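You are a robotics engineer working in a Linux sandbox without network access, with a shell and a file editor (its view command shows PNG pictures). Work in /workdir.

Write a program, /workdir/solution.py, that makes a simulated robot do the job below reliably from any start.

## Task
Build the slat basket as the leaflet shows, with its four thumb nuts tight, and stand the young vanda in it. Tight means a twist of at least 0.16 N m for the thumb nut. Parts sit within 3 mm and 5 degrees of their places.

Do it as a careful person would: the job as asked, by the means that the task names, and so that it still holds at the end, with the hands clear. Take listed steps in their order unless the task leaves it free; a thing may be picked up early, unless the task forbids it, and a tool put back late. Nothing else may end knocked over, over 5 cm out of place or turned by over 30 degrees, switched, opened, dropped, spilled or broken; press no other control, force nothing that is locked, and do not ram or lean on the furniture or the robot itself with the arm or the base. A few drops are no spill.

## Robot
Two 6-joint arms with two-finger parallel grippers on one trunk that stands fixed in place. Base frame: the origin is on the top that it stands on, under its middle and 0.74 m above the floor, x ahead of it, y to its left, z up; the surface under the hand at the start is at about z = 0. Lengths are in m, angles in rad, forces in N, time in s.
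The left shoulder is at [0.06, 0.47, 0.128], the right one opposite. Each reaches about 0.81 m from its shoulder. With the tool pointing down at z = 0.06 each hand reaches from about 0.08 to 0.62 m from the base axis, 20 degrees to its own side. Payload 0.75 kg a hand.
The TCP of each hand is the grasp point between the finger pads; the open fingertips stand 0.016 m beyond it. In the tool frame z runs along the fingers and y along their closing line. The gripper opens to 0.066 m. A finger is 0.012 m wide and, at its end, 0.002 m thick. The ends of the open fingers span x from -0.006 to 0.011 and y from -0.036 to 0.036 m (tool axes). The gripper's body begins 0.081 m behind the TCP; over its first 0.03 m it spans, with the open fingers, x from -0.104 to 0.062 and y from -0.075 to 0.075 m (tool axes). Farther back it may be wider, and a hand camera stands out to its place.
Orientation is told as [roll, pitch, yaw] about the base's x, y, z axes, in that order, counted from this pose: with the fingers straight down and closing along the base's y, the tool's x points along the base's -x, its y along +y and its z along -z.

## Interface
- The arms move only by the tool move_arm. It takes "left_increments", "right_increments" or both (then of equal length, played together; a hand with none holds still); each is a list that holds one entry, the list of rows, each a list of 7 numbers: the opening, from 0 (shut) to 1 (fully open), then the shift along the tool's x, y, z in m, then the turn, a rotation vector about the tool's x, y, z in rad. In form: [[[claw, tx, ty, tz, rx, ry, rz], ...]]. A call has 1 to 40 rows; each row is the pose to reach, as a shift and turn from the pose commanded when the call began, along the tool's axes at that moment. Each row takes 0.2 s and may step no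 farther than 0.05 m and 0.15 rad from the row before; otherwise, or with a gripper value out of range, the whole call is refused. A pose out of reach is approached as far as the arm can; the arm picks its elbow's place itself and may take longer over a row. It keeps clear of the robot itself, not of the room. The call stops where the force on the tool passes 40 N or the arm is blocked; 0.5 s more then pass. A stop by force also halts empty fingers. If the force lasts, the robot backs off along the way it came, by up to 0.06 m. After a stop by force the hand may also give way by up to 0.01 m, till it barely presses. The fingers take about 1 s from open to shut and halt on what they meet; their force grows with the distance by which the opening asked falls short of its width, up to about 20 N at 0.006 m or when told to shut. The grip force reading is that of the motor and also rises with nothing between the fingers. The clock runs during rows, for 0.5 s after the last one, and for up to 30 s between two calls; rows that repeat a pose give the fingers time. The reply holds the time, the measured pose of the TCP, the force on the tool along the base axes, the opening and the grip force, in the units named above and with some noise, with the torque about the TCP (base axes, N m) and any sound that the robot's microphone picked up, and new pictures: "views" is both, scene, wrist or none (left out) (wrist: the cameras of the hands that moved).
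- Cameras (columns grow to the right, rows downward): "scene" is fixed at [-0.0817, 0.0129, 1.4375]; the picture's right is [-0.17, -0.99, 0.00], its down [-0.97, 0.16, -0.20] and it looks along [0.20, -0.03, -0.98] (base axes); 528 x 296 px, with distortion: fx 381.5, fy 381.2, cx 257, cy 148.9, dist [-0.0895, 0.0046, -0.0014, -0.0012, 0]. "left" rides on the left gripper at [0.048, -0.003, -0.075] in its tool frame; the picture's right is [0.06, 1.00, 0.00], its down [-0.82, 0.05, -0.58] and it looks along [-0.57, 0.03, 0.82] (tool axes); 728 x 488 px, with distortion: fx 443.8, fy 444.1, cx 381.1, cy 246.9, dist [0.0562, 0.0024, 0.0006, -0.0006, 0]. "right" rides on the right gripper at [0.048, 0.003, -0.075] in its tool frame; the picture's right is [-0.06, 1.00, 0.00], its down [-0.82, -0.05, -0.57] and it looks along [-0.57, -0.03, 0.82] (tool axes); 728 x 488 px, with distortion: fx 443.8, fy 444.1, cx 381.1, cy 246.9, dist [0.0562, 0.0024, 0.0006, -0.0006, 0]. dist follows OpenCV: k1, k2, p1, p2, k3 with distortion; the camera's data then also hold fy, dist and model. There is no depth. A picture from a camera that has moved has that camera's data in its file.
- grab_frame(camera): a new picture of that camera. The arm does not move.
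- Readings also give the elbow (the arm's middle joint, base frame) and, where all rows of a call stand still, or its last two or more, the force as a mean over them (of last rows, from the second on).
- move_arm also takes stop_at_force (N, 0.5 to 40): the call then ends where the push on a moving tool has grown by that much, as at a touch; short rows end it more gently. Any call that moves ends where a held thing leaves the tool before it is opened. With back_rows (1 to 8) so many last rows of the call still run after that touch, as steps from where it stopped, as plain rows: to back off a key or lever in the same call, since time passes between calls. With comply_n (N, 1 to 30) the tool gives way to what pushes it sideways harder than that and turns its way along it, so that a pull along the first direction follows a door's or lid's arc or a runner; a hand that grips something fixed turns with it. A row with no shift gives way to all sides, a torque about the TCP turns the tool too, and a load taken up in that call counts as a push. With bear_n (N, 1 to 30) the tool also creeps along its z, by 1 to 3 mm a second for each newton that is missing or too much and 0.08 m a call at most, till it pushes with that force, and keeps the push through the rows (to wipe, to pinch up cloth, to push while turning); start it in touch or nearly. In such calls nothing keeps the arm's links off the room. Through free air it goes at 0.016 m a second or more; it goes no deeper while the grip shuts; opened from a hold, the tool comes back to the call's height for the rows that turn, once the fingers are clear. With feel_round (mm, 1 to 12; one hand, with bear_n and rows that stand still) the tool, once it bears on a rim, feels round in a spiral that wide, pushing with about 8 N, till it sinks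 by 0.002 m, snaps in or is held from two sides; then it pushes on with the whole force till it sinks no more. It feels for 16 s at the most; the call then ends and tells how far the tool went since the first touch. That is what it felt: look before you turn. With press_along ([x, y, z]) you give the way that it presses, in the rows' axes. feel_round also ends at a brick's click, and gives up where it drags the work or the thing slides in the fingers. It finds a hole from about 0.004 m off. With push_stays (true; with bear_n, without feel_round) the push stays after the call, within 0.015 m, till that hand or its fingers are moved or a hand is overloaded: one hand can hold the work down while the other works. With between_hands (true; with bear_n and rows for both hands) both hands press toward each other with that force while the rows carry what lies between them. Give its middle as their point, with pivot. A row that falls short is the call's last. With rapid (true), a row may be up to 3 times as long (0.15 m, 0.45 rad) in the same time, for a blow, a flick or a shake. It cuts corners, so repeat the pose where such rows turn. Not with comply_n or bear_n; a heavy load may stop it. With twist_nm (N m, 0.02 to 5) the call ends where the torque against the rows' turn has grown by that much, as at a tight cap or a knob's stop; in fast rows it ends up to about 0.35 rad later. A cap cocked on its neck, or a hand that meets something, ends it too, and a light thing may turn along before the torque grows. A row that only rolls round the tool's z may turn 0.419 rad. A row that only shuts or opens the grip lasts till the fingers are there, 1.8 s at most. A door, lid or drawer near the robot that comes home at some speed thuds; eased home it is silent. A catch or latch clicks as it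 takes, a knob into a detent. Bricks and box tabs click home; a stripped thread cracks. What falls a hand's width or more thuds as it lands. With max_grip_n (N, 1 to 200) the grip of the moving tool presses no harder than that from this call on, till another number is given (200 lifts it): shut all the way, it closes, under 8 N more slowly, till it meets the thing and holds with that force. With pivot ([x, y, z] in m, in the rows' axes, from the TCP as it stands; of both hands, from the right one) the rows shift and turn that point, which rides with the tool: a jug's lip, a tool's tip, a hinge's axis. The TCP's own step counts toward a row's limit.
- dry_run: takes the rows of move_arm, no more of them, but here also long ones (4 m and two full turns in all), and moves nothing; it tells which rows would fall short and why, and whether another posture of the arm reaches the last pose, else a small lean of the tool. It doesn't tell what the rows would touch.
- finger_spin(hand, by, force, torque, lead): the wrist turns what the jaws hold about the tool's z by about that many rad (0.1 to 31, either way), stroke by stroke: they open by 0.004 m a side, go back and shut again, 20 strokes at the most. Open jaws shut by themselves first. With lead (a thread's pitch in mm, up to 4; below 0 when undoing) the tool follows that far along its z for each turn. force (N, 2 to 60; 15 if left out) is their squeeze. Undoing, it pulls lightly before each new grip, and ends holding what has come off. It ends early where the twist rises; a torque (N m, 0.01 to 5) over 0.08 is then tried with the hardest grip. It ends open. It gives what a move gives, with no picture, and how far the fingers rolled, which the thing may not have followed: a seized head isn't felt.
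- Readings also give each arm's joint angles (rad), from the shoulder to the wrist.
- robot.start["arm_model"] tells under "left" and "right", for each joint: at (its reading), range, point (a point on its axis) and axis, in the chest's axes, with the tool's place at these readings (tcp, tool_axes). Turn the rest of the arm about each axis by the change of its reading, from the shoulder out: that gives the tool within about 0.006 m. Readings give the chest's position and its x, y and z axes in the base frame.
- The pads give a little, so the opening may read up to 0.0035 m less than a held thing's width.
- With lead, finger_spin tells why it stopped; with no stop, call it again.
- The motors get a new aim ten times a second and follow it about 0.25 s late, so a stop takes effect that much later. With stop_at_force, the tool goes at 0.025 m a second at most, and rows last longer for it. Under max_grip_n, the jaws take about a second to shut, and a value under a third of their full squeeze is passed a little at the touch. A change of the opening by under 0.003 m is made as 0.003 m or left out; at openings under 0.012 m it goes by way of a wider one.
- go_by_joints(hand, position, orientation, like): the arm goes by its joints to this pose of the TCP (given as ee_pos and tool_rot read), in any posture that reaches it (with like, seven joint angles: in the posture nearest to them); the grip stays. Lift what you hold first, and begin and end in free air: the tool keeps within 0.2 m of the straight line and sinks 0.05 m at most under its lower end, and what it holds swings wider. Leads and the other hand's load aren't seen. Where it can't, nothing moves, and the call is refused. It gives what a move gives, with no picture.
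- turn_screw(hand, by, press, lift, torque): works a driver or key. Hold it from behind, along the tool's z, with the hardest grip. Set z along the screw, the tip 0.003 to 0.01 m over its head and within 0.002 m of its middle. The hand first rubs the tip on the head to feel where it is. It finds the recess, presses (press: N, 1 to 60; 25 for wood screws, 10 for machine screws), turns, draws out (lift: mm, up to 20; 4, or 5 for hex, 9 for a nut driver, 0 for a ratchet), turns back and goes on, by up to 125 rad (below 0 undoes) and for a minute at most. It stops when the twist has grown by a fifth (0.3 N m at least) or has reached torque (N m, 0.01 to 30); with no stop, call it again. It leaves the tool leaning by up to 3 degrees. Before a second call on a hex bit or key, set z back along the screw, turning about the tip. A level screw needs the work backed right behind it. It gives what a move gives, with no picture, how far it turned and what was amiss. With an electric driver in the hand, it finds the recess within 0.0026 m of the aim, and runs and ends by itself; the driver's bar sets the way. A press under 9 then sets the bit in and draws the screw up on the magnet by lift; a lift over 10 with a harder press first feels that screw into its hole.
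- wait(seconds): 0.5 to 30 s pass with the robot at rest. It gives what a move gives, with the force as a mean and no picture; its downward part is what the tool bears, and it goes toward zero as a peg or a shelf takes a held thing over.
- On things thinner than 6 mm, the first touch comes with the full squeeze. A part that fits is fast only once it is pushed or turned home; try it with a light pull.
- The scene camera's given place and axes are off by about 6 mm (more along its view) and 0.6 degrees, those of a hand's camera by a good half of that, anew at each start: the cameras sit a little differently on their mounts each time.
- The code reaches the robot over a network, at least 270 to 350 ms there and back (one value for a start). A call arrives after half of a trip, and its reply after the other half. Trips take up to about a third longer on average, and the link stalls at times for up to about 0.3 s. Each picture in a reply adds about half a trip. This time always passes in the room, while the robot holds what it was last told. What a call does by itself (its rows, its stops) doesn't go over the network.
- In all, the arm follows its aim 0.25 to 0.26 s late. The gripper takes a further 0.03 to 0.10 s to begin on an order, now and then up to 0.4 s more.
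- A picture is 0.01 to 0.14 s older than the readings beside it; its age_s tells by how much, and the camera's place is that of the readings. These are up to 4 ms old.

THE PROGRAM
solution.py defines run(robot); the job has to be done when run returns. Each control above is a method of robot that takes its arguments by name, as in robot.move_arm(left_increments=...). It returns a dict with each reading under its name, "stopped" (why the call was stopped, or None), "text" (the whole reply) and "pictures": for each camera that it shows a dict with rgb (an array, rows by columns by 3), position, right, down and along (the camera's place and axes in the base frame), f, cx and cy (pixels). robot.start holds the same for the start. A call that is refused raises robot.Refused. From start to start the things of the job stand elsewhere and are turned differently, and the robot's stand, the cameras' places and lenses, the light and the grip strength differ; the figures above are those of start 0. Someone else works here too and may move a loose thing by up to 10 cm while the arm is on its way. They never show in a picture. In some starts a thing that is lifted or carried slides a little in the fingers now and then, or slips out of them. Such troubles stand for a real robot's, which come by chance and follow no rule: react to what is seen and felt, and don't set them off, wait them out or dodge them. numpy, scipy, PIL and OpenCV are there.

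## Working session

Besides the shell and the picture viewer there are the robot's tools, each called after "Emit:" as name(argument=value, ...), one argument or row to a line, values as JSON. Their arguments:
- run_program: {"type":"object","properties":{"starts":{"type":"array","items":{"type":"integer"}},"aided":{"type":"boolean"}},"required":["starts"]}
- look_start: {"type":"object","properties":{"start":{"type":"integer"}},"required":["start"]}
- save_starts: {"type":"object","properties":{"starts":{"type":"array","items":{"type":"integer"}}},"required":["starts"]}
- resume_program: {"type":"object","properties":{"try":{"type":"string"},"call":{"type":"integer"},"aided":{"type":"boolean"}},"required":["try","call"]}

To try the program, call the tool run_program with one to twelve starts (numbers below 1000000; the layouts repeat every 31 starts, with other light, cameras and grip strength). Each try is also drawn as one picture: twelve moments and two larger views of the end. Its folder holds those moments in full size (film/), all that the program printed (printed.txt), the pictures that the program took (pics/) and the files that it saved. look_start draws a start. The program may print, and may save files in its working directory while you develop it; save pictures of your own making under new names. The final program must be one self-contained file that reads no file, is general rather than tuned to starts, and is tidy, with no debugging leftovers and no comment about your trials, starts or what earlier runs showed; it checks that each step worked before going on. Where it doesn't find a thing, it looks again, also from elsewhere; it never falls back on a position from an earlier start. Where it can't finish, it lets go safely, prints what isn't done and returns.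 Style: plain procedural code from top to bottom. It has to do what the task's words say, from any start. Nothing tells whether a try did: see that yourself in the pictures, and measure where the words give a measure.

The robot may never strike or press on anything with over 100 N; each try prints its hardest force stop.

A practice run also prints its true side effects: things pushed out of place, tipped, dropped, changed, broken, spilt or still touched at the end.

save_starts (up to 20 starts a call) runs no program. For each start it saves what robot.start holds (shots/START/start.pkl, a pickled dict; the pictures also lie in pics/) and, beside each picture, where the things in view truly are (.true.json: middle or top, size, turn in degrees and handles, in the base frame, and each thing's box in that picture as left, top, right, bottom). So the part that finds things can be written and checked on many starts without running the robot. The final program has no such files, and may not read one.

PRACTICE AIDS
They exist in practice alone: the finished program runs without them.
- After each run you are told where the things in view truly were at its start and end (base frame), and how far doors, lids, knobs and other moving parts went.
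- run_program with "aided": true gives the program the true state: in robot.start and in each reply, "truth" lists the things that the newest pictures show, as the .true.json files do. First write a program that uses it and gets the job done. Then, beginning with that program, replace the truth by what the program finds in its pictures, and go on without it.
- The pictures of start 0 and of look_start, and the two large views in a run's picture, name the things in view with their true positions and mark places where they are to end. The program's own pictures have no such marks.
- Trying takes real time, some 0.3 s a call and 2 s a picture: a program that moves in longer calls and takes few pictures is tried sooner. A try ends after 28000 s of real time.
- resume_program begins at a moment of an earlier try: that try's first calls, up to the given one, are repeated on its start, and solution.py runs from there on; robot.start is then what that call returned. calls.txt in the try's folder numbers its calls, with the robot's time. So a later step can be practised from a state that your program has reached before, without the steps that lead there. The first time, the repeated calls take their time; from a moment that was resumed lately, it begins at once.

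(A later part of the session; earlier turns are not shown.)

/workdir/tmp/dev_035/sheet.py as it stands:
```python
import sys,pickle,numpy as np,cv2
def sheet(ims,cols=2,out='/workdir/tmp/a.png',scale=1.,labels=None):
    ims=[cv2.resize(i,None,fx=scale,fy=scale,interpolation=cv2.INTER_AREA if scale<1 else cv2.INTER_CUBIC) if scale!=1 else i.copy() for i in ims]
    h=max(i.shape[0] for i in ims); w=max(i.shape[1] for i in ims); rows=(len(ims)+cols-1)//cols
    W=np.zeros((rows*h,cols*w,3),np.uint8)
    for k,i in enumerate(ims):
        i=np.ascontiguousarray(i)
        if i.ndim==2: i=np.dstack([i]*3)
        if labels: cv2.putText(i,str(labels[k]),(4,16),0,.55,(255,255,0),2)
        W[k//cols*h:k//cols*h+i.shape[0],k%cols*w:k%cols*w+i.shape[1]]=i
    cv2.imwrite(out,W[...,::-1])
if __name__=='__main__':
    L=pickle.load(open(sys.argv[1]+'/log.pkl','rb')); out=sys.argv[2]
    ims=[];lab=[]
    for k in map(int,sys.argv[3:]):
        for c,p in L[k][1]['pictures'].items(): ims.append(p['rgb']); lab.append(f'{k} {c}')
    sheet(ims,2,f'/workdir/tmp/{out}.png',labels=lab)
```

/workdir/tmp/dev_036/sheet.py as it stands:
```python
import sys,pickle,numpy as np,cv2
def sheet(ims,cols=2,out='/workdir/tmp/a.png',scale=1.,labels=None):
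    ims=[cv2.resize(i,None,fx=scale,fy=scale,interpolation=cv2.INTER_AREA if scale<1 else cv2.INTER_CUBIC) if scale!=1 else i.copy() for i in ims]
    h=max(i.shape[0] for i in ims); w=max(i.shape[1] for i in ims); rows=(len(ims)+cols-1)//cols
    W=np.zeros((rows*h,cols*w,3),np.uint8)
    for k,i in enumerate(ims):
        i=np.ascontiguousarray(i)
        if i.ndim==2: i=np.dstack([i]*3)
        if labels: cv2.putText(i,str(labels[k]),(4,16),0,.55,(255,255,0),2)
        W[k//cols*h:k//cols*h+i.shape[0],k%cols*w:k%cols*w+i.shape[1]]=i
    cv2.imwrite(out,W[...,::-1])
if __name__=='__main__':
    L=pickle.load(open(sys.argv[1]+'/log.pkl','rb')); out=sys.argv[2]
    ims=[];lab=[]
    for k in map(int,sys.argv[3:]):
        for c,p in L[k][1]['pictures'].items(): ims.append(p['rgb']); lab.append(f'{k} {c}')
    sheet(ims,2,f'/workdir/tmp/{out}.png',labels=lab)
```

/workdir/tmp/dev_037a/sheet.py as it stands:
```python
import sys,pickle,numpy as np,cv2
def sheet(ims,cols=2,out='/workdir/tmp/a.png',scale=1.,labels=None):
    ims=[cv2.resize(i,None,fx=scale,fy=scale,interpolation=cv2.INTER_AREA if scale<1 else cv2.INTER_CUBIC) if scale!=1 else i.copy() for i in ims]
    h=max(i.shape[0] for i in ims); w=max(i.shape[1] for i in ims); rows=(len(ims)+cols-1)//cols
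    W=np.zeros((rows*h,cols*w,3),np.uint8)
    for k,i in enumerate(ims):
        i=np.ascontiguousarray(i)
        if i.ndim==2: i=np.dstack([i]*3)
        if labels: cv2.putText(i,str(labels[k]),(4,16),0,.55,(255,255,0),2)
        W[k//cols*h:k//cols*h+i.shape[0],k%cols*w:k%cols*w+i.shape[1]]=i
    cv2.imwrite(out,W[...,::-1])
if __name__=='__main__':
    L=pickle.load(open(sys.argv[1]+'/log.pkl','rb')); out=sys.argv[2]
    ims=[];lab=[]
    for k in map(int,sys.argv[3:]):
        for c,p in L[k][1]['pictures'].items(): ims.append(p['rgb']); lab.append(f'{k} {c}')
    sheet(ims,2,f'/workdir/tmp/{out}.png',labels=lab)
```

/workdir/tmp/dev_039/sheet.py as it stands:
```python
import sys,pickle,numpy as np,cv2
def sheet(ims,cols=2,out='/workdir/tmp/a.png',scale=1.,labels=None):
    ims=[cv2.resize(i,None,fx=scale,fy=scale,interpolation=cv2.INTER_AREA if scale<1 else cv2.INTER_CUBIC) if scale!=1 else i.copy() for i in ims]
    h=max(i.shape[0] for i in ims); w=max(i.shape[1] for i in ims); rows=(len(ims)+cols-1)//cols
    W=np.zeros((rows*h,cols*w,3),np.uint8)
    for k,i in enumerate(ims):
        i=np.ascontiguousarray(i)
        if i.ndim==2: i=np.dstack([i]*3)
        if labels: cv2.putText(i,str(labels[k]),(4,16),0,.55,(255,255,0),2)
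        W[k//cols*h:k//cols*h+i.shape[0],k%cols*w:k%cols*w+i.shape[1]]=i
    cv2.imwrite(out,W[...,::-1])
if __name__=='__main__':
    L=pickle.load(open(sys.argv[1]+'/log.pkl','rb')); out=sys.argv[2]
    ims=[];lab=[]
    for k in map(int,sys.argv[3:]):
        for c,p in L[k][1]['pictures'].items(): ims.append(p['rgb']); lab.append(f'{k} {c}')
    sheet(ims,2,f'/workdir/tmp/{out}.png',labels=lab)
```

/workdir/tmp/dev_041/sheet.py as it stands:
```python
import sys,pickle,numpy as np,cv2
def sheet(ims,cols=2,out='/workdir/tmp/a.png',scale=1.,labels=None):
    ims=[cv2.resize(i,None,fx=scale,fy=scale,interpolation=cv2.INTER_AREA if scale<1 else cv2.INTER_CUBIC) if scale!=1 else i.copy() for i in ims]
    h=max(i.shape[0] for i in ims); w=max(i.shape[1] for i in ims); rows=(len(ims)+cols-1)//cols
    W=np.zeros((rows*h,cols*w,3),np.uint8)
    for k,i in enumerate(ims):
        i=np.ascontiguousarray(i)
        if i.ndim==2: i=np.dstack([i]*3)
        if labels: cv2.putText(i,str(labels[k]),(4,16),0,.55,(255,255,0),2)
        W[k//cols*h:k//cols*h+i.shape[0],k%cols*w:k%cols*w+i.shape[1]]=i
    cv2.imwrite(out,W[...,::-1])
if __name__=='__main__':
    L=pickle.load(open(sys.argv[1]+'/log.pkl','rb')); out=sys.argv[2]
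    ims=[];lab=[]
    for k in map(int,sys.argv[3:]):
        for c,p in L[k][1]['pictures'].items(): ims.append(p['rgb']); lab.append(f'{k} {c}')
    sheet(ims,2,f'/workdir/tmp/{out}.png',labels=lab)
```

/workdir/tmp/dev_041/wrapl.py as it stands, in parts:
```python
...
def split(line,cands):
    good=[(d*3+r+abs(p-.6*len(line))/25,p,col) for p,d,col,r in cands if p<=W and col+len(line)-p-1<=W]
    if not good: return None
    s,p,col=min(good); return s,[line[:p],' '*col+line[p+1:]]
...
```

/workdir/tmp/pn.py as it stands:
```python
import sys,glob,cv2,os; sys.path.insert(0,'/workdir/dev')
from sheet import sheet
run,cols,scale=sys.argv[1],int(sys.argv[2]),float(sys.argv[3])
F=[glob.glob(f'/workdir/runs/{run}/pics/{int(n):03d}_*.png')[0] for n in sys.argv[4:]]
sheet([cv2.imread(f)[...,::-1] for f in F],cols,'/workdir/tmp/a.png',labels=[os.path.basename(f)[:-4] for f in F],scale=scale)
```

Emit:
run_program(
  starts=[178,181,182,183,184,185,186,187,189,204],
)

```text
start 178: the program ran to its end; ended at 1829 s after 664 calls; force stops 0; side effects: none; picture: runs/041_start178/film.png
truly, at the start (base frame, m): dark slat middle [0.49, -0.199, 0.007], turned 3.0 degrees; dark slat middle [0.433, -0.158, 0.007], turned 1.0 degrees; pale slat middle [0.311, 0.319, 0.007], turned -86.0 degrees; pale slat middle [0.483, 0.047, 0.007], turned 80.0 degrees; pale slat middle [0.407, -0.077, 0.007], turned -6.0 degrees; pale slat middle [0.351, -0.339, 0.007], turned -173.0 degrees; dark slat middle [0.357, 0.204, 0.007], turned -1.0 degrees; dark slat middle [0.443, 0.164, 0.007], turned 0.0 degrees; pale slat middle [0.117, 0.072, 0.007], turned -1.0 degrees; pale slat middle [0.259, -0.139, 0.007], turned 3.0 degrees; pale slat middle [0.118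, -0.117, 0.007], turned -62.0 degrees; pale slat middle [0.4, 0.327, 0.007], turned -95.0 degrees; hanger strap middle [0.12, 0.313, 0.03], turned -20.0 degrees; hanger strap middle [0.267, -0.273, 0.03], turned 7.0 degrees; young vanda middle [0.554, -0.3, 0.1], turned 34.0 degrees; thumb nut middle [0.18, 0.018, 0.006], turned 161.0 degrees
truly, at the end (base frame, m): dark slat middle [0.281, 0.024, 0.021], turned 88.0 degrees; dark slat middle [0.338, -0.039, 0.063], turned 177.0 degrees; pale slat middle [0.4, 0.018, 0.049], turned -93.0 degrees; pale slat middle [0.337, -0.04, 0.091], turned 178.0 degrees; pale slat middle [0.344, 0.08, 0.091], turned 177.0 degrees; pale slat middle [0.28, 0.024, 0.077], turned -93.0 degrees; dark slat middle [0.401, 0.019, 0.021], turned 88.0 degrees; dark slat middle [0.343, 0.081, 0.063], turned 177.0 degrees; pale slat middle [0.4, 0.018, 0.077], turned 87.0 degrees; pale slat middle [0.281, 0.024, 0.049], turned 87.0 degrees; pale slat middle [0.337, -0.039, 0.035], turned 177.0 degrees; pale slat middle [0.343, 0.081, 0.035], turned 177.0 degrees; hanger strap middle [0.343, 0.082, 0.127], turned 177.0 degrees; hanger strap middle [0.338, -0.038, 0.127], turned -2.0 degrees; young vanda middle [0.345, 0.02, 0.127], turned -2.0 degrees; thumb nut middle [0.283, 0.083, 0.106], turned 94.0 degrees
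The basket is built, its nuts are tight and the vanda stands in it.

start 181: the program ran to its end; ended at 1737 s after 631 calls; force stops 0; side effects: none; picture: runs/041_start181/film.png
truly, at the start (base frame, m): dark slat middle [0.431, -0.296, 0.007], turned 3.0 degrees; dark slat middle [0.438, -0.25, 0.007], turned -4.0 degrees; pale slat middle [0.4, 0.281, 0.007], turned 95.0 degrees; pale slat middle [0.247, -0.104, 0.007], turned 98.0 degrees; pale slat middle [0.48, -0.087, 0.007], turned -80.0 degrees; pale slat middle [0.265, -0.42, 0.007], turned -29.0 degrees; dark slat middle [0.42, 0.106, 0.007], turned -4.0 degrees; dark slat middle [0.428, 0.058, 0.007], turned -2.0 degrees; pale slat middle [0.25, 0.041, 0.007], turned -4.0 degrees; pale slat middle [0.11, -0.252, 0.007], turned -173.0 degrees; pale slat middle [0.358, -0.19, 0.007], turned 177.0 degrees; pale slat middle [0.098, 0.022, 0.007], turned 113.0 degrees; hanger strap middle [0.278, 0.239, 0.03], turned -138.0 degrees; hanger strap middle [0.434, -0.486, 0.03], turned -169.0 degrees; young vanda middle [0.537, -0.383, 0.1], turned 6.0 degrees; thumb nut middle [0.122, -0.086, 0.006], turned 146.0 degrees
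truly, at the end (base frame, m): dark slat middle [0.388, -0.088, 0.021], turned 90.0 degrees; dark slat middle [0.269, -0.089, 0.021], turned 90.0 degrees; pale slat middle [0.268, -0.089, 0.049], turned -90.0 degrees; pale slat middle [0.387, -0.088, 0.049], turned -90.0 degrees; pale slat middle [0.268, -0.088, 0.077], turned -90.0 degrees; pale slat middle [0.328, -0.029, 0.091], turned -180.0 degrees; dark slat middle [0.328, -0.029, 0.063], turned 0.0 degrees; dark slat middle [0.329, -0.148, 0.063], turned 0.0 degrees; pale slat middle [0.327, -0.029, 0.035], turned 0.0 degrees; pale slat middle [0.329, -0.148, 0.035], turned -180.0 degrees; pale slat middle [0.387, -0.089, 0.077], turned -90.0 degrees; pale slat middle [0.328, -0.149, 0.091], turned 0.0 degrees; hanger strap middle [0.327, -0.028, 0.128], turned -180.0 degrees; hanger strap middle [0.329, -0.148, 0.128], turned -180.0 degrees; young vanda middle [0.333, -0.089, 0.127], turned 2.0 degrees; thumb nut middle [0.268, -0.149, 0.106], turned -47.0 degrees
The basket is built, its nuts are tight and the vanda stands in it.

start 182: the program ran to its end; ended at 1674 s after 601 calls; force stops 0; side effects: none; picture: runs/041_start182/film.png
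truly, at the start (base frame, m): dark slat middle [0.443, -0.257, 0.007], turned 44.0 degrees; dark slat middle [0.434, -0.145, 0.007], turned 7.0 degrees; pale slat middle [0.437, 0.248, 0.007], turned 6.0 degrees; pale slat middle [0.295, 0.405, 0.007], turned 116.0 degrees; pale slat middle [0.27, 0.206, 0.007], turned -1.0 degrees; pale slat middle [0.263, -0.162, 0.007], turned 2.0 degrees; dark slat middle [0.406, 0.301, 0.007], turned -2.0 degrees; dark slat middle [0.283, 0.158, 0.007], turned 179.0 degrees; pale slat middle [0.422, 0.391, 0.007], turned 154.0 degrees; pale slat middle [0.227, -0.219, 0.007], turned 2.0 degrees; pale slat middle [0.22, -0.085, 0.007], turned 0.0 degrees; pale slat middle [0.266, 0.24, 0.007], turned 0.0 degrees; hanger strap middle [0.192, 0.384, 0.03], turned 102.0 degrees; hanger strap middle [0.266, -0.294, 0.03], turned -25.0 degrees; young vanda middle [0.471, -0.388, 0.1], turned 4.0 degrees; thumb nut middle [0.464, 0.158, 0.006], turned -146.0 degrees
truly, at the end (base frame, m): dark slat middle [0.274, 0.025, 0.021], turned 87.0 degrees; dark slat middle [0.332, -0.037, 0.063], turned 177.0 degrees; pale slat middle [0.394, 0.019, 0.077], turned -93.0 degrees; pale slat middle [0.394, 0.02, 0.049], turned -93.0 degrees; pale slat middle [0.331, -0.038, 0.091], turned 177.0 degrees; pale slat middle [0.274, 0.026, 0.077], turned 87.0 degrees; dark slat middle [0.338, 0.082, 0.063], turned -3.0 degrees; dark slat middle [0.394, 0.02, 0.021], turned 88.0 degrees; pale slat middle [0.337, 0.082, 0.035], turned -3.0 degrees; pale slat middle [0.331, -0.037, 0.035], turned 177.0 degrees; pale slat middle [0.275, 0.025, 0.049], turned 87.0 degrees; pale slat middle [0.337, 0.083, 0.091], turned -3.0 degrees; hanger strap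 middle [0.338, 0.082, 0.127], turned -3.0 degrees; hanger strap middle [0.331, -0.037, 0.127], turned -3.0 degrees; young vanda middle [0.33, 0.022, 0.127], turned 177.0 degrees; thumb nut middle [0.277, 0.085, 0.106], turned 13.0 degrees
The basket is built, its nuts are tight and the vanda stands in it.

start 183: the program ran to its end; ended at 1288 s after 487 calls; force stops 0; side effects: none; picture: runs/041_start183/film.png
truly, at the start (base frame, m): dark slat middle [0.343, -0.388, 0.007], turned 0.0 degrees; dark slat middle [0.396, -0.231, 0.007], turned -7.0 degrees; pale slat middle [0.222, 0.312, 0.007], turned 79.0 degrees; pale slat middle [0.213, 0.062, 0.007], turned -1.0 degrees; pale slat middle [0.423, -0.095, 0.007], turned 95.0 degrees; pale slat middle [0.19, -0.307, 0.007], turned -5.0 degrees; dark slat middle [0.387, 0.091, 0.007], turned -24.0 degrees; dark slat middle [0.371, 0.012, 0.007], turned 4.0 degrees; pale slat middle [0.006, -0.115, 0.007], turned 27.0 degrees; pale slat middle [0.213, -0.349, 0.007], turned -1.0 degrees; pale slat middle [0.21, -0.235, 0.007], turned 6.0 degrees; pale slat middle [0.163, 0.122, 0.007], turned -10.0 degrees; hanger strap middle [0.411, 0.244, 0.03], turned 171.0 degrees; hanger strap middle [0.569, -0.442, 0.03], turned -139.0 degrees; young vanda middle [0.329, -0.53, 0.1], turned -88.0 degrees; thumb nut middle [0.195, -0.155, 0.006], turned -12.0 degrees
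truly, at the end (base frame, m): dark slat middle [0.309, -0.184, 0.063], turned -175.0 degrees; dark slat middle [0.364, -0.119, 0.021], turned 96.0 degrees; pale slat middle [0.31, -0.184, 0.091], turned -175.0 degrees; pale slat middle [0.244, -0.13, 0.077], turned 96.0 degrees; pale slat middle [0.299, -0.065, 0.035], turned 5.0 degrees; pale slat middle [0.245, -0.13, 0.049], turned -85.0 degrees; dark slat middle [0.299, -0.065, 0.063], turned 5.0 degrees; dark slat middle [0.245, -0.131, 0.021], turned -85.0 degrees; pale slat middle [0.363, -0.119, 0.049], turned 95.0 degrees; pale slat middle [0.364, -0.119, 0.077], turned -85.0 degrees; pale slat middle [0.31, -0.184, 0.035], turned 5.0 degrees; pale slat middle [0.299, -0.064, 0.091], turned -175.0 degrees; hanger strap middle [0.299, -0.065, 0.128], turned 5.0 degrees; hanger strap middle [0.309, -0.185, 0.128], turned 5.0 degrees; young vanda middle [0.329, -0.53, 0.1], turned -88.0 degrees; thumb nut middle [0.195, -0.155, 0.006], turned -12.0 degrees
Not done: 2 of 4 thumb nuts to screw tight.
Not done: 1 of 1 vanda to stand in the basket.

start 184: the program ran to its end; ended at 1605 s after 563 calls; force stops 0; side effects: none; picture: runs/041_start184/film.png
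truly, at the start (base frame, m): dark slat middle [0.361, -0.26, 0.007], turned 10.0 degrees; dark slat middle [0.33, -0.153, 0.007], turned -3.0 degrees; pale slat middle [0.388, 0.222, 0.007], turned -11.0 degrees; pale slat middle [0.032, 0.154, 0.007], turned 49.0 degrees; pale slat middle [0.441, -0.075, 0.007], turned -97.0 degrees; pale slat middle [0.221, -0.195, 0.007], turned -180.0 degrees; dark slat middle [0.388, 0.164, 0.007], turned -10.0 degrees; dark slat middle [0.393, 0.114, 0.007], turned 0.0 degrees; pale slat middle [0.176, 0.182, 0.007], turned -25.0 degrees; pale slat middle [0.014, -0.193, 0.007], turned -114.0 degrees; pale slat middle [0.168, -0.092, 0.007], turned -62.0 degrees; pale slat middle [0.274, 0.229, 0.007], turned -92.0 degrees; hanger strap middle [0.356, 0.363, 0.03], turned -53.0 degrees; hanger strap middle [0.25, -0.341, 0.03], turned 98.0 degrees; young vanda middle [0.423, -0.405, 0.1], turned -115.0 degrees; thumb nut middle [0.22, 0.255, 0.006], turned -63.0 degrees
truly, at the end (base frame, m): dark slat middle [0.302, -0.081, 0.063], turned -3.0 degrees; dark slat middle [0.365, -0.024, 0.021], turned 87.0 degrees; pale slat middle [0.307, 0.039, 0.035], turned 177.0 degrees; pale slat middle [0.303, -0.082, 0.091], turned -3.0 degrees; pale slat middle [0.365, -0.024, 0.077], turned -93.0 degrees; dark slat middle [0.308, 0.039, 0.063], turned 178.0 degrees; dark slat middle [0.246, -0.018, 0.021], turned 87.0 degrees; pale slat middle [0.246, -0.019, 0.049], turned 87.0 degrees; pale slat middle [0.302, -0.08, 0.035], turned 177.0 degrees; pale slat middle [0.365, -0.024, 0.049], turned 87.0 degrees; pale slat middle [0.245, -0.019, 0.077], turned -93.0 degrees; hanger strap middle [0.309, 0.038, 0.127], turned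 178.0 degrees; hanger strap middle [0.302, -0.08, 0.128], turned -3.0 degrees; young vanda middle [0.301, -0.02, 0.127], turned 176.0 degrees; thumb nut middle [0.248, 0.042, 0.106], turned 93.0 degrees; thumb nut middle [0.368, 0.036, 0.106], turned 7.0 degrees
The basket is built, its nuts are tight and the vanda stands in it.

start 185: the program ran to its end; ended at 1749 s after 633 calls; force stops 0; side effects: none; picture: runs/041_start185/film.png
truly, at the start (base frame, m): dark slat middle [0.244, -0.254, 0.007], turned -9.0 degrees; dark slat middle [0.392, 0.034, 0.007], turned 93.0 degrees; pale slat middle [0.307, 0.332, 0.007], turned 12.0 degrees; pale slat middle [0.168, 0.242, 0.007], turned 3.0 degrees; pale slat middle [0.261, -0.112, 0.007], turned 3.0 degrees; pale slat middle [0.135, -0.165, 0.007], turned 0.0 degrees; dark slat middle [0.352, 0.241, 0.007], turned -154.0 degrees; dark slat middle [0.347, 0.159, 0.007], turned -8.0 degrees; pale slat middle [0.155, 0.152, 0.007], turned -11.0 degrees; pale slat middle [0.178, -0.202, 0.007], turned -1.0 degrees; pale slat middle [0.116, -0.036, 0.007], turned -113.0 degrees; pale slat middle [0.066, 0.286, 0.007], turned -91.0 degrees; hanger strap middle [0.179, 0.367, 0.03], turned -110.0 degrees; hanger strap middle [0.022, -0.291, 0.03], turned -43.0 degrees; young vanda middle [0.458, -0.286, 0.1], turned 163.0 degrees; thumb nut middle [0.134, 0.08, 0.006], turned -100.0 degrees
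truly, at the end (base frame, m): dark slat middle [0.318, 0.027, 0.021], turned -87.0 degrees; dark slat middle [0.256, 0.084, 0.063], turned -177.0 degrees; pale slat middle [0.199, 0.021, 0.077], turned 93.0 degrees; pale slat middle [0.318, 0.027, 0.077], turned -87.0 degrees; pale slat middle [0.262, -0.036, 0.035], turned -177.0 degrees; pale slat middle [0.199, 0.021, 0.049], turned -87.0 degrees; dark slat middle [0.262, -0.036, 0.063], turned 3.0 degrees; dark slat middle [0.199, 0.021, 0.021], turned 93.0 degrees; pale slat middle [0.255, 0.083, 0.035], turned -177.0 degrees; pale slat middle [0.318, 0.027, 0.049], turned -87.0 degrees; pale slat middle [0.262, -0.035, 0.091], turned -177.0 degrees; pale slat middle [0.256, 0.084, 0.091], turned 3.0 degrees; hanger strap middle [0.256, 0.083, 0.127], turned -177.0 degrees; hanger strap middle [0.262, -0.037, 0.128], turned -177.0 degrees; young vanda middle [0.254, 0.024, 0.127], turned -178.0 degrees; thumb nut middle [0.196, 0.08, 0.106], turned -95.0 degrees
The basket is built, its nuts are tight and the vanda stands in it.

start 186: the program ran to its end; ended at 1783 s after 643 calls; force stops 0; side effects: none; picture: runs/041_start186/film.png
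truly, at the start (base frame, m): dark slat middle [0.456, -0.209, 0.007], turned -1.0 degrees; dark slat middle [0.429, -0.162, 0.007], turned -1.0 degrees; pale slat middle [0.45, 0.315, 0.007], turned 154.0 degrees; pale slat middle [0.275, 0.217, 0.007], turned 0.0 degrees; pale slat middle [0.337, -0.1, 0.007], turned -16.0 degrees; pale slat middle [0.263, -0.154, 0.007], turned -1.0 degrees; dark slat middle [0.447, 0.196, 0.007], turned -7.0 degrees; dark slat middle [0.221, 0.398, 0.007], turned -175.0 degrees; pale slat middle [0.107, 0.175, 0.007], turned 157.0 degrees; pale slat middle [0.23, -0.295, 0.007], turned 178.0 degrees; pale slat middle [0.214, -0.196, 0.007], turned -3.0 degrees; pale slat middle [0.24, 0.256, 0.007], turned 1.0 degrees; hanger strap middle [0.288, 0.316, 0.03], turned -8.0 degrees; hanger strap middle [0.262, -0.249, 0.03], turned 175.0 degrees; young vanda middle [0.295, -0.412, 0.1], turned -68.0 degrees; thumb nut middle [0.375, 0.144, 0.006], turned -80.0 degrees
truly, at the end (base frame, m): dark slat middle [0.345, -0.043, 0.063], turned 3.0 degrees; dark slat middle [0.283, 0.013, 0.021], turned 93.0 degrees; pale slat middle [0.339, 0.076, 0.091], turned -177.0 degrees; pale slat middle [0.402, 0.02, 0.077], turned 93.0 degrees; pale slat middle [0.347, -0.043, 0.035], turned -177.0 degrees; pale slat middle [0.283, 0.014, 0.049], turned 93.0 degrees; dark slat middle [0.403, 0.02, 0.021], turned -87.0 degrees; dark slat middle [0.34, 0.076, 0.063], turned 3.0 degrees; pale slat middle [0.34, 0.077, 0.035], turned 3.0 degrees; pale slat middle [0.346, -0.043, 0.091], turned -177.0 degrees; pale slat middle [0.283, 0.013, 0.077], turned 93.0 degrees; pale slat middle [0.402, 0.02, 0.049], turned 93.0 degrees; hanger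 strap middle [0.341, 0.077, 0.127], turned -177.0 degrees; hanger strap middle [0.346, -0.044, 0.128], turned 3.0 degrees; young vanda middle [0.349, 0.016, 0.127], turned 3.0 degrees; thumb nut middle [0.286, -0.046, 0.106], turned 11.0 degrees
The basket is built, its nuts are tight and the vanda stands in it.

start 187: the program ran to its end; ended at 1712 s after 617 calls; force stops 0; side effects: none; picture: runs/041_start187/film.png
truly, at the start (base frame, m): dark slat middle [0.331, -0.194, 0.007], turned 3.0 degrees; dark slat middle [0.487, 0.045, 0.007], turned -91.0 degrees; pale slat middle [0.392, 0.201, 0.007], turned 179.0 degrees; pale slat middle [0.225, 0.221, 0.007], turned 169.0 degrees; pale slat middle [0.136, 0.005, 0.007], turned -59.0 degrees; pale slat middle [0.275, -0.145, 0.007], turned 1.0 degrees; dark slat middle [0.465, 0.298, 0.007], turned -124.0 degrees; dark slat middle [0.437, 0.155, 0.007], turned 8.0 degrees; pale slat middle [0.263, 0.15, 0.007], turned -2.0 degrees; pale slat middle [0.121, -0.233, 0.007], turned 28.0 degrees; pale slat middle [0.267, -0.092, 0.007], turned 0.0 degrees; pale slat middle [0.35, 0.405, 0.007], turned -121.0 degrees; hanger strap middle [0.255, 0.301, 0.03], turned 7.0 degrees; hanger strap middle [0.219, -0.363, 0.03], turned 160.0 degrees; young vanda middle [0.487, -0.392, 0.1], turned -159.0 degrees; thumb nut middle [0.222, 0.063, 0.006], turned 172.0 degrees
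truly, at the end (base frame, m): dark slat middle [0.288, 0.011, 0.021], turned 87.0 degrees; dark slat middle [0.351, 0.067, 0.063], turned 177.0 degrees; pale slat middle [0.351, 0.067, 0.091], turned 177.0 degrees; pale slat middle [0.407, 0.004, 0.077], turned -93.0 degrees; pale slat middle [0.343, -0.052, 0.091], turned 177.0 degrees; pale slat middle [0.288, 0.012, 0.049], turned -93.0 degrees; dark slat middle [0.343, -0.052, 0.063], turned -3.0 degrees; dark slat middle [0.407, 0.004, 0.021], turned 87.0 degrees; pale slat middle [0.406, 0.004, 0.049], turned -93.0 degrees; pale slat middle [0.287, 0.012, 0.077], turned -93.0 degrees; pale slat middle [0.343, -0.052, 0.035], turned -4.0 degrees; pale slat middle [0.35, 0.068, 0.035], turned -3.0 degrees; hanger strap middle [0.351, 0.068, 0.127], turned -3.0 degrees; hanger strap middle [0.343, -0.053, 0.128], turned 177.0 degrees; young vanda middle [0.352, 0.009, 0.127], turned -1.0 degrees; thumb nut middle [0.29, 0.071, 0.106], turned -70.0 degrees
The basket is built, its nuts are tight and the vanda stands in it.

start 189: the program ran to its end; ended at 1831 s after 680 calls; force stops 0; side effects: none; picture: runs/041_start189/film.png
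truly, at the start (base frame, m): dark slat middle [0.404, -0.119, 0.007], turned -7.0 degrees; dark slat middle [0.357, -0.29, 0.007], turned -77.0 degrees; pale slat middle [0.461, 0.308, 0.007], turned 3.0 degrees; pale slat middle [0.171, 0.057, 0.007], turned 90.0 degrees; pale slat middle [0.443, -0.056, 0.007], turned -1.0 degrees; pale slat middle [0.22, -0.091, 0.007], turned -159.0 degrees; dark slat middle [0.439, 0.257, 0.007], turned 9.0 degrees; dark slat middle [0.373, 0.196, 0.007], turned 5.0 degrees; pale slat middle [0.486, 0.422, 0.007], turned -10.0 degrees; pale slat middle [0.376, -0.021, 0.007], turned 1.0 degrees; pale slat middle [0.233, -0.189, 0.007], turned 168.0 degrees; pale slat middle [0.225, 0.403, 0.007], turned 2.0 degrees; hanger strap middle [0.29, 0.309, 0.03], turned 125.0 degrees; young vanda middle [0.574, -0.287, 0.1], turned 73.0 degrees; thumb nut middle [0.102, 0.082, 0.006], turned -54.0 degrees; thumb nut middle [0.484, 0.201, 0.006], turned -13.0 degrees
truly, at the end (base frame, m): dark slat middle [0.335, 0.159, 0.063], turned 175.0 degrees; dark slat middle [0.271, 0.104, 0.021], turned -95.0 degrees; pale slat middle [0.336, 0.159, 0.035], turned 175.0 degrees; pale slat middle [0.39, 0.094, 0.049], turned 85.0 degrees; pale slat middle [0.335, 0.158, 0.091], turned 175.0 degrees; pale slat middle [0.271, 0.103, 0.077], turned -95.0 degrees; dark slat middle [0.326, 0.04, 0.063], turned -5.0 degrees; dark slat middle [0.391, 0.094, 0.021], turned -95.0 degrees; pale slat middle [0.326, 0.039, 0.035], turned -4.0 degrees; pale slat middle [0.325, 0.039, 0.091], turned 175.0 degrees; pale slat middle [0.271, 0.104, 0.049], turned 85.0 degrees; pale slat middle [0.39, 0.094, 0.077], turned 85.0 degrees; hanger strap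 middle [0.325, 0.04, 0.127], turned -5.0 degrees; hanger strap middle [0.336, 0.16, 0.128], turned 175.0 degrees; young vanda middle [0.327, 0.1, 0.127], turned 175.0 degrees; thumb nut middle [0.395, 0.154, 0.106], turned 109.0 degrees
The basket is built, its nuts are tight and the vanda stands in it.

start 204: the program ran to its end; ended at 1920 s after 693 calls; force stops 0; side effects: none; picture: runs/041_start204/film.png
truly, at the start (base frame, m): dark slat middle [0.445, -0.186, 0.007], turned -25.0 degrees; dark slat middle [0.149, -0.246, 0.007], turned -31.0 degrees; pale slat middle [0.587, 0.347, 0.007], turned 171.0 degrees; pale slat middle [0.222, 0.297, 0.007], turned -171.0 degrees; pale slat middle [0.439, -0.115, 0.007], turned 2.0 degrees; pale slat middle [0.258, -0.09, 0.007], turned -1.0 degrees; dark slat middle [0.43, 0.278, 0.007], turned -11.0 degrees; dark slat middle [0.432, 0.211, 0.007], turned 4.0 degrees; pale slat middle [0.24, 0.194, 0.007], turned 4.0 degrees; pale slat middle [0.228, -0.15, 0.007], turned 5.0 degrees; pale slat middle [0.325, -0.049, 0.007], turned -2.0 degrees; pale slat middle [0.294, 0.449, 0.007], turned -159.0 degrees; hanger strap middle [0.229, 0.359, 0.03], turned -6.0 degrees; hanger strap middle [0.338, -0.306, 0.03], turned 89.0 degrees; young vanda middle [0.473, -0.287, 0.1], turned 2.0 degrees; thumb nut middle [0.232, 0.139, 0.006], turned 46.0 degrees
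truly, at the end (base frame, m): dark slat middle [0.341, 0.158, 0.063], turned -178.0 degrees; dark slat middle [0.345, 0.038, 0.063], turned -178.0 degrees; pale slat middle [0.284, 0.096, 0.049], turned 92.0 degrees; pale slat middle [0.403, 0.1, 0.049], turned 92.0 degrees; pale slat middle [0.341, 0.159, 0.091], turned 2.0 degrees; pale slat middle [0.403, 0.1, 0.077], turned -88.0 degrees; dark slat middle [0.283, 0.096, 0.021], turned -88.0 degrees; dark slat middle [0.403, 0.1, 0.021], turned 92.0 degrees; pale slat middle [0.345, 0.038, 0.035], turned 2.0 degrees; pale slat middle [0.283, 0.096, 0.077], turned -88.0 degrees; pale slat middle [0.345, 0.039, 0.091], turned -178.0 degrees; pale slat middle [0.341, 0.158, 0.035], turned 2.0 degrees; hanger strap middle [0.345, 0.037, 0.128], turned 2.0 degrees; hanger strap middle [0.342, 0.157, 0.128], turned -178.0 degrees; young vanda middle [0.338, 0.097, 0.127], turned -175.0 degrees; thumb nut middle [0.281, 0.156, 0.106], turned -14.0 degrees
The basket is built, its nuts are tight and the vanda stands in it.
```

```bash
cd /workdir; tail -130 runs/041_start183/calls.txt | cut -c1-170; ls runs/041_start183/pics | tail -60 | grep png | tr '\n' ' '
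```

```text
358 951.6 s move_arm
359 952.8 s move_arm
360 954.2 s move_arm
361 955.7 s move_arm
362 957.9 s move_arm
363 959.8 s move_arm
364 965.1 s move_arm
365 970.4 s move_arm
366 973.1 s move_arm
367 978.0 s move_arm
368 980.0 s move_arm
369 982.0 s move_arm
370 983.7 s move_arm
371 985.3 s move_arm
372 987.5 s move_arm
373 992.3 s move_arm
374 994.5 s move_arm
375 996.7 s move_arm
376 998.0 s move_arm
377 999.2 s move_arm
378 1000.3 s move_arm
379 1002.6 s move_arm
380 1008.2 s move_arm
381 1013.0 s move_arm
382 1014.5 s move_arm
383 1016.3 s move_arm
384 1017.9 s move_arm
385 1019.8 s move_arm
386 1021.4 s move_arm
387 1030.0 s move_arm
388 1032.0 s move_arm
389 1040.6 s move_arm
390 1042.7 s move_arm
391 1051.2 s move_arm
392 1053.2 s move_arm
393 1062.0 s move_arm
394 1064.0 s move_arm
395 1072.8 s move_arm
396 1074.8 s move_arm
397 1083.3 s move_arm
398 1085.4 s move_arm
399 1087.4 s move_arm
400 1095.5 s move_arm
401 1097.6 s move_arm
402 1106.5 s move_arm
403 1108.4 s move_arm
404 1110.8 s move_arm
405 1112.3 s move_arm
406 1114.3 s move_arm
407 1116.3 s move_arm
408 1118.0 s move_arm
409 1119.5 s move_arm
410 1121.5 s move_arm
411 1123.6 s move_arm
412 1125.0 s move_arm
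413 1126.2 s move_arm
414 1127.7 s move_arm
415 1128.9 s move_arm
416 1130.5 s move_arm
417 1132.0 s move_arm
418 1134.3 s move_arm
419 1136.2 s move_arm
420 1141.0 s move_arm
421 1145.9 s move_arm
422 1148.6 s move_arm
423 1152.1 s move_arm
424 1156.0 s move_arm
425 1157.9 s move_arm
426 1159.8 s move_arm
427 1161.5 s move_arm
428 1163.1 s move_arm
429 1165.3 s move_arm
430 1169.3 s move_arm
431 1171.8 s move_arm
432 1173.1 s move_arm
433 1174.3 s move_arm
434 1175.5 s move_arm
435 1176.7 s move_arm
436 1178.0 s move_arm
437 1179.3 s move_arm
438 1180.5 s move_arm
439 1181.8 s move_arm
440 1184.0 s move_arm
441 1185.4 s move_arm
442 1186.8 s move_arm
443 1187.8 s move_arm
444 1190.9 s move_arm
445 1192.5 s move_arm
446 1194.9 s move_arm
447 1196.2 s move_arm
448 1197.5 s move_arm
449 1199.3 s move_arm
450 1200.7 s move_arm
451 1202.2 s move_arm
452 1203.2 s move_arm
453 1206.0 s move_arm
454 1207.8 s move_arm
455 1210.3 s move_arm
456 1211.6 s move_arm
457 1212.8 s move_arm
458 1214.1 s move_arm
459 1215.4 s move_arm
460 1216.7 s move_arm
461 1218.9 s move_arm
462 1220.3 s move_arm
463 1221.7 s move_arm
464 1222.7 s move_arm
465 1225.0 s move_arm
466 1229.8 s move_arm
467 1231.2 s move_arm
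468 1233.0 s move_arm
469 1234.6 s move_arm
470 1236.5 s move_arm
471 1239.0 s move_arm
472 1241.1 s move_arm
473 1249.1 s move_arm
474 1251.6 s move_arm
475 1253.7 s move_arm
476 1254.7 s move_arm
477 1256.7 s move_arm
478 1262.5 s move_arm
479 1263.6 s go_by_joints
480 1264.6 s go_by_joints
481 1266.2 s move_arm
482 1268.3 s move_arm
483 1270.2 s move_arm
484 1273.3 s move_arm
485 1275.8 s move_arm
486 1281.2 s move_arm
487 1287.5 s move_arm
418_right.png 419_right.png 424_right.png 425_right.png 430_right.png 439_right.png 441_right.png 443_right.png 445_right.png 447_right.png 450_right.png 452_right.png 455_right.png 457_right.png 460_right.png 464_right.png 477_right.png 479_left.png 484_left.png 485_left.png 498_left.png 501_left.png 508_left.png 510_left.png 520_left.png 527_left.png 530_left.png 533_left.png 542_left.png 543_left.png 
```

View /workdir/runs/041_start183/film.png

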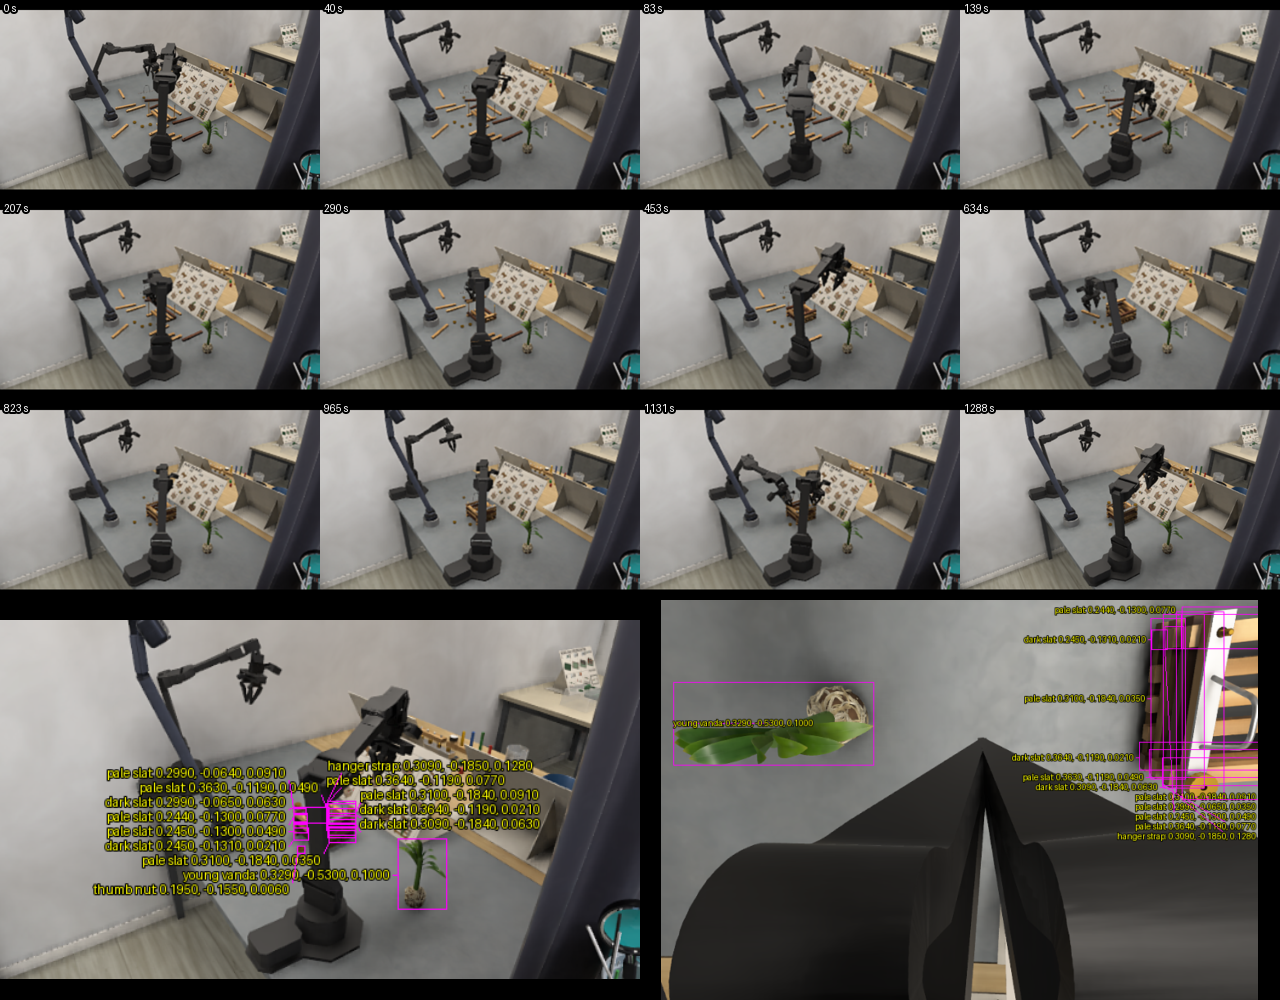

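```bash
cd /workdir && python3 tmp/pn.py 041_start183 4 .5 477 479 484 485 498 501 508 510 520 527 530 533 542 543; cat > tmp/q5.py <<'E'
import numpy as np
# slat middles (mm) and vanda (x, y, yaw), basket yaw, from the reply
D={178:([(281,24),(338,-39),(400,18),(337,-40),(344,80),(280,24),(401,19),(343,81),(400,18),(281,24),(337,-39),(343,81)],(345,20,-2),-2.7),
181:([(388,-88),(269,-89),(268,-89),(387,-88),(268,-88),(328,-29),(328,-29),(329,-148),(327,-29),(329,-148),(387,-89),(328,-149)],(333,-89,2),0),
182:([(274,25),(332,-37),(394,19),(394,20),(331,-38),(274,26),(338,82),(394,20),(337,82),(331,-37),(275,25),(337,83)],(330,22,177),-3),
184:([(302,-81),(365,-24),(307,39),(303,-82),(365,-24),(308,39),(246,-18),(246,-19),(302,-80),(365,-24),(245,-19),(307,39)],(301,-20,176),-3),
185:([(318,27),(256,84),(199,21),(318,27),(262,-36),(199,21),(262,-36),(199,21),(255,83),(318,27),(262,-35),(256,84)],(254,24,-178),3),
186:([(345,-43),(283,13),(339,76),(402,20),(347,-43),(283,14),(403,20),(340,76),(340,77),(346,-43),(283,13),(402,20)],(349,16,3),3),
187:([(288,11),(351,67),(351,67),(407,4),(343,-52),(288,12),(343,-52),(407,4),(406,4),(287,12),(343,-52),(350,68)],(352,9,-1),-3.2),
189:([(335,159),(271,104),(336,159),(390,94),(335,158),(271,103),(326,40),(391,94),(326,39),(325,39),(271,104),(390,94)],(327,100,175),-5),
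204:([(341,158),(345,38),(284,96),(403,100),(341,159),(403,100),(283,96),(403,100),(345,38),(283,96),(345,39),(341,158)],(338,97,-175),2)}
for s,(S,v,y) in D.items():
    S=np.array(S,float); c=S.mean(0); a=np.radians(v[2]); e=np.array(v[:2])-4.5*np.array([np.cos(a),np.sin(a)])-c
    b=np.radians(y); L=(S-c)@np.array([[np.cos(b),-np.sin(b)],[np.sin(b),np.cos(b)]]); L=np.sort(np.abs(L),1)-[0,60]
    print(s,'vanda off %.1f mm'%np.hypot(*e),'yaw %.0f'%((v[2]-y+90)%180-90),'worst slat %.1f'%np.hypot(*L.T).max())
E
python3 tmp/q5.py; ls runs/041_start184/film; cp tmp/a.png tmp/f183.png
```

```text
178 vanda off 0.8 mm yaw 1 worst slat 1.1
181 vanda off 0.8 mm yaw 2 worst slat 1.2
182 vanda off 0.8 mm yaw 0 worst slat 1.0
184 vanda off 0.9 mm yaw -1 worst slat 1.4
185 vanda off 0.2 mm yaw -1 worst slat 1.1
186 vanda off 2.0 mm yaw 0 worst slat 1.1
187 vanda off 1.4 mm yaw 2 worst slat 1.3
189 vanda off 1.1 mm yaw 0 worst slat 1.2
204 vanda off 1.0 mm yaw 3 worst slat 0.9
00_0s.png
01_62s.png
02_101s.png
03_171s.png
04_242s.png
05_388s.png
06_545s.png
07_799s.png
08_937s.png
09_1161s.png
10_1365s.png
11_1605s.png
```

View /workdir/tmp/f183.png

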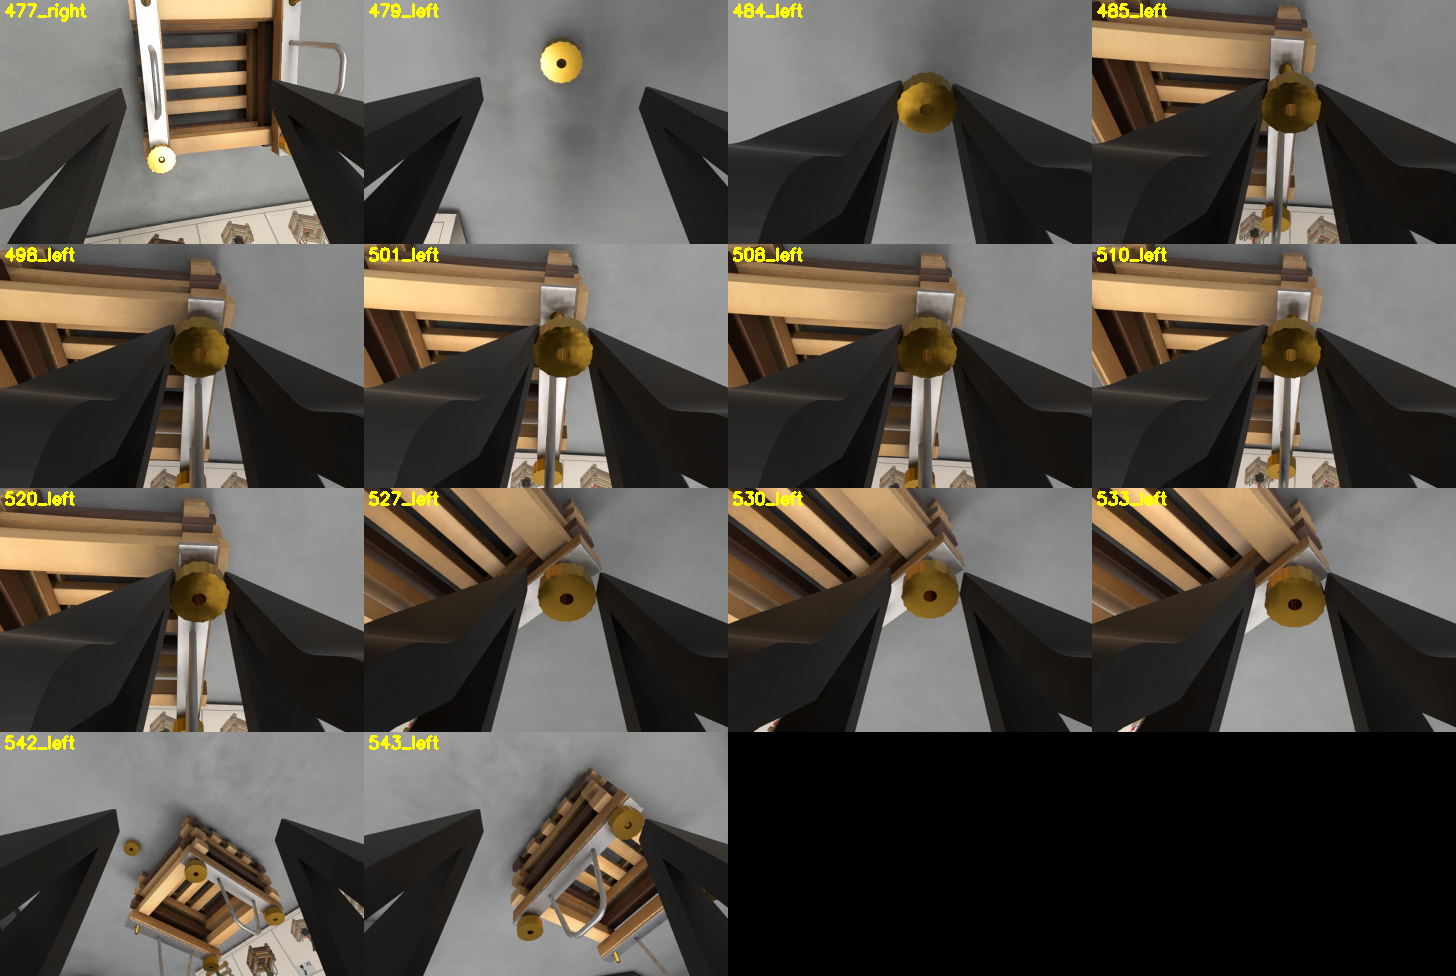

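```bash
cd /workdir && cat > tmp/q6.py <<'E'
import glob,os,cv2,numpy as np,sys
sys.path.insert(0,'/workdir/dev')
from sheet import sheet
ims=[]
for s in (178,181,182,184,185,186,187,189,204):
    fs=sorted(glob.glob(f'/workdir/runs/041_start{s}/pics/*.png'),key=lambda f:int(os.path.basename(f).split('_')[0]))
    for f in fs[-2:]:
        im=cv2.imread(f)[...,::-1].copy(); cv2.putText(im,f'{s} {os.path.basename(f)[:-4]}',(5,30),0,1,(255,255,0),2); ims.append(im)
sheet(ims,4,scale=.62)
E
python3 tmp/q6.py; cp tmp/a.png tmp/ends.png; python3 tmp/pn.py 041_start183 2 1 530 533 542 543; sed -n 464,490p runs/041_start183/calls.txt | tr '\n' ';'; cat runs/041_start183/pics/533_left.json; ls runs/041_start183
```

```text
464 1222.7 s move_arm;465 1225.0 s move_arm;466 1229.8 s move_arm;467 1231.2 s move_arm;468 1233.0 s move_arm;469 1234.6 s move_arm;470 1236.5 s move_arm;471 1239.0 s move_arm;472 1241.1 s move_arm;473 1249.1 s move_arm;474 1251.6 s move_arm;475 1253.7 s move_arm;476 1254.7 s move_arm;477 1256.7 s move_arm;478 1262.5 s move_arm;479 1263.6 s go_by_joints;480 1264.6 s go_by_joints;481 1266.2 s move_arm;482 1268.3 s move_arm;483 1270.2 s move_arm;484 1273.3 s move_arm;485 1275.8 s move_arm;486 1281.2 s move_arm;487 1287.5 s move_arm;{"position": [0.2117, -0.0964, 0.1917], "right": [-0.7706, 0.6372, 0.0161], "down": [0.5181, 0.6115, 0.598], "along": [0.3713, 0.4692, -0.8013], "f": 443.8, "cx": 381.1, "cy": 246.9, "fy": 444.1, "dist": [0.0562, 0.0024, 0.0006, -0.0006, 0], "model": "radial", "age_s": 0.041}calls.txt
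film
film.png
pics
printed.txt
solution.py
```

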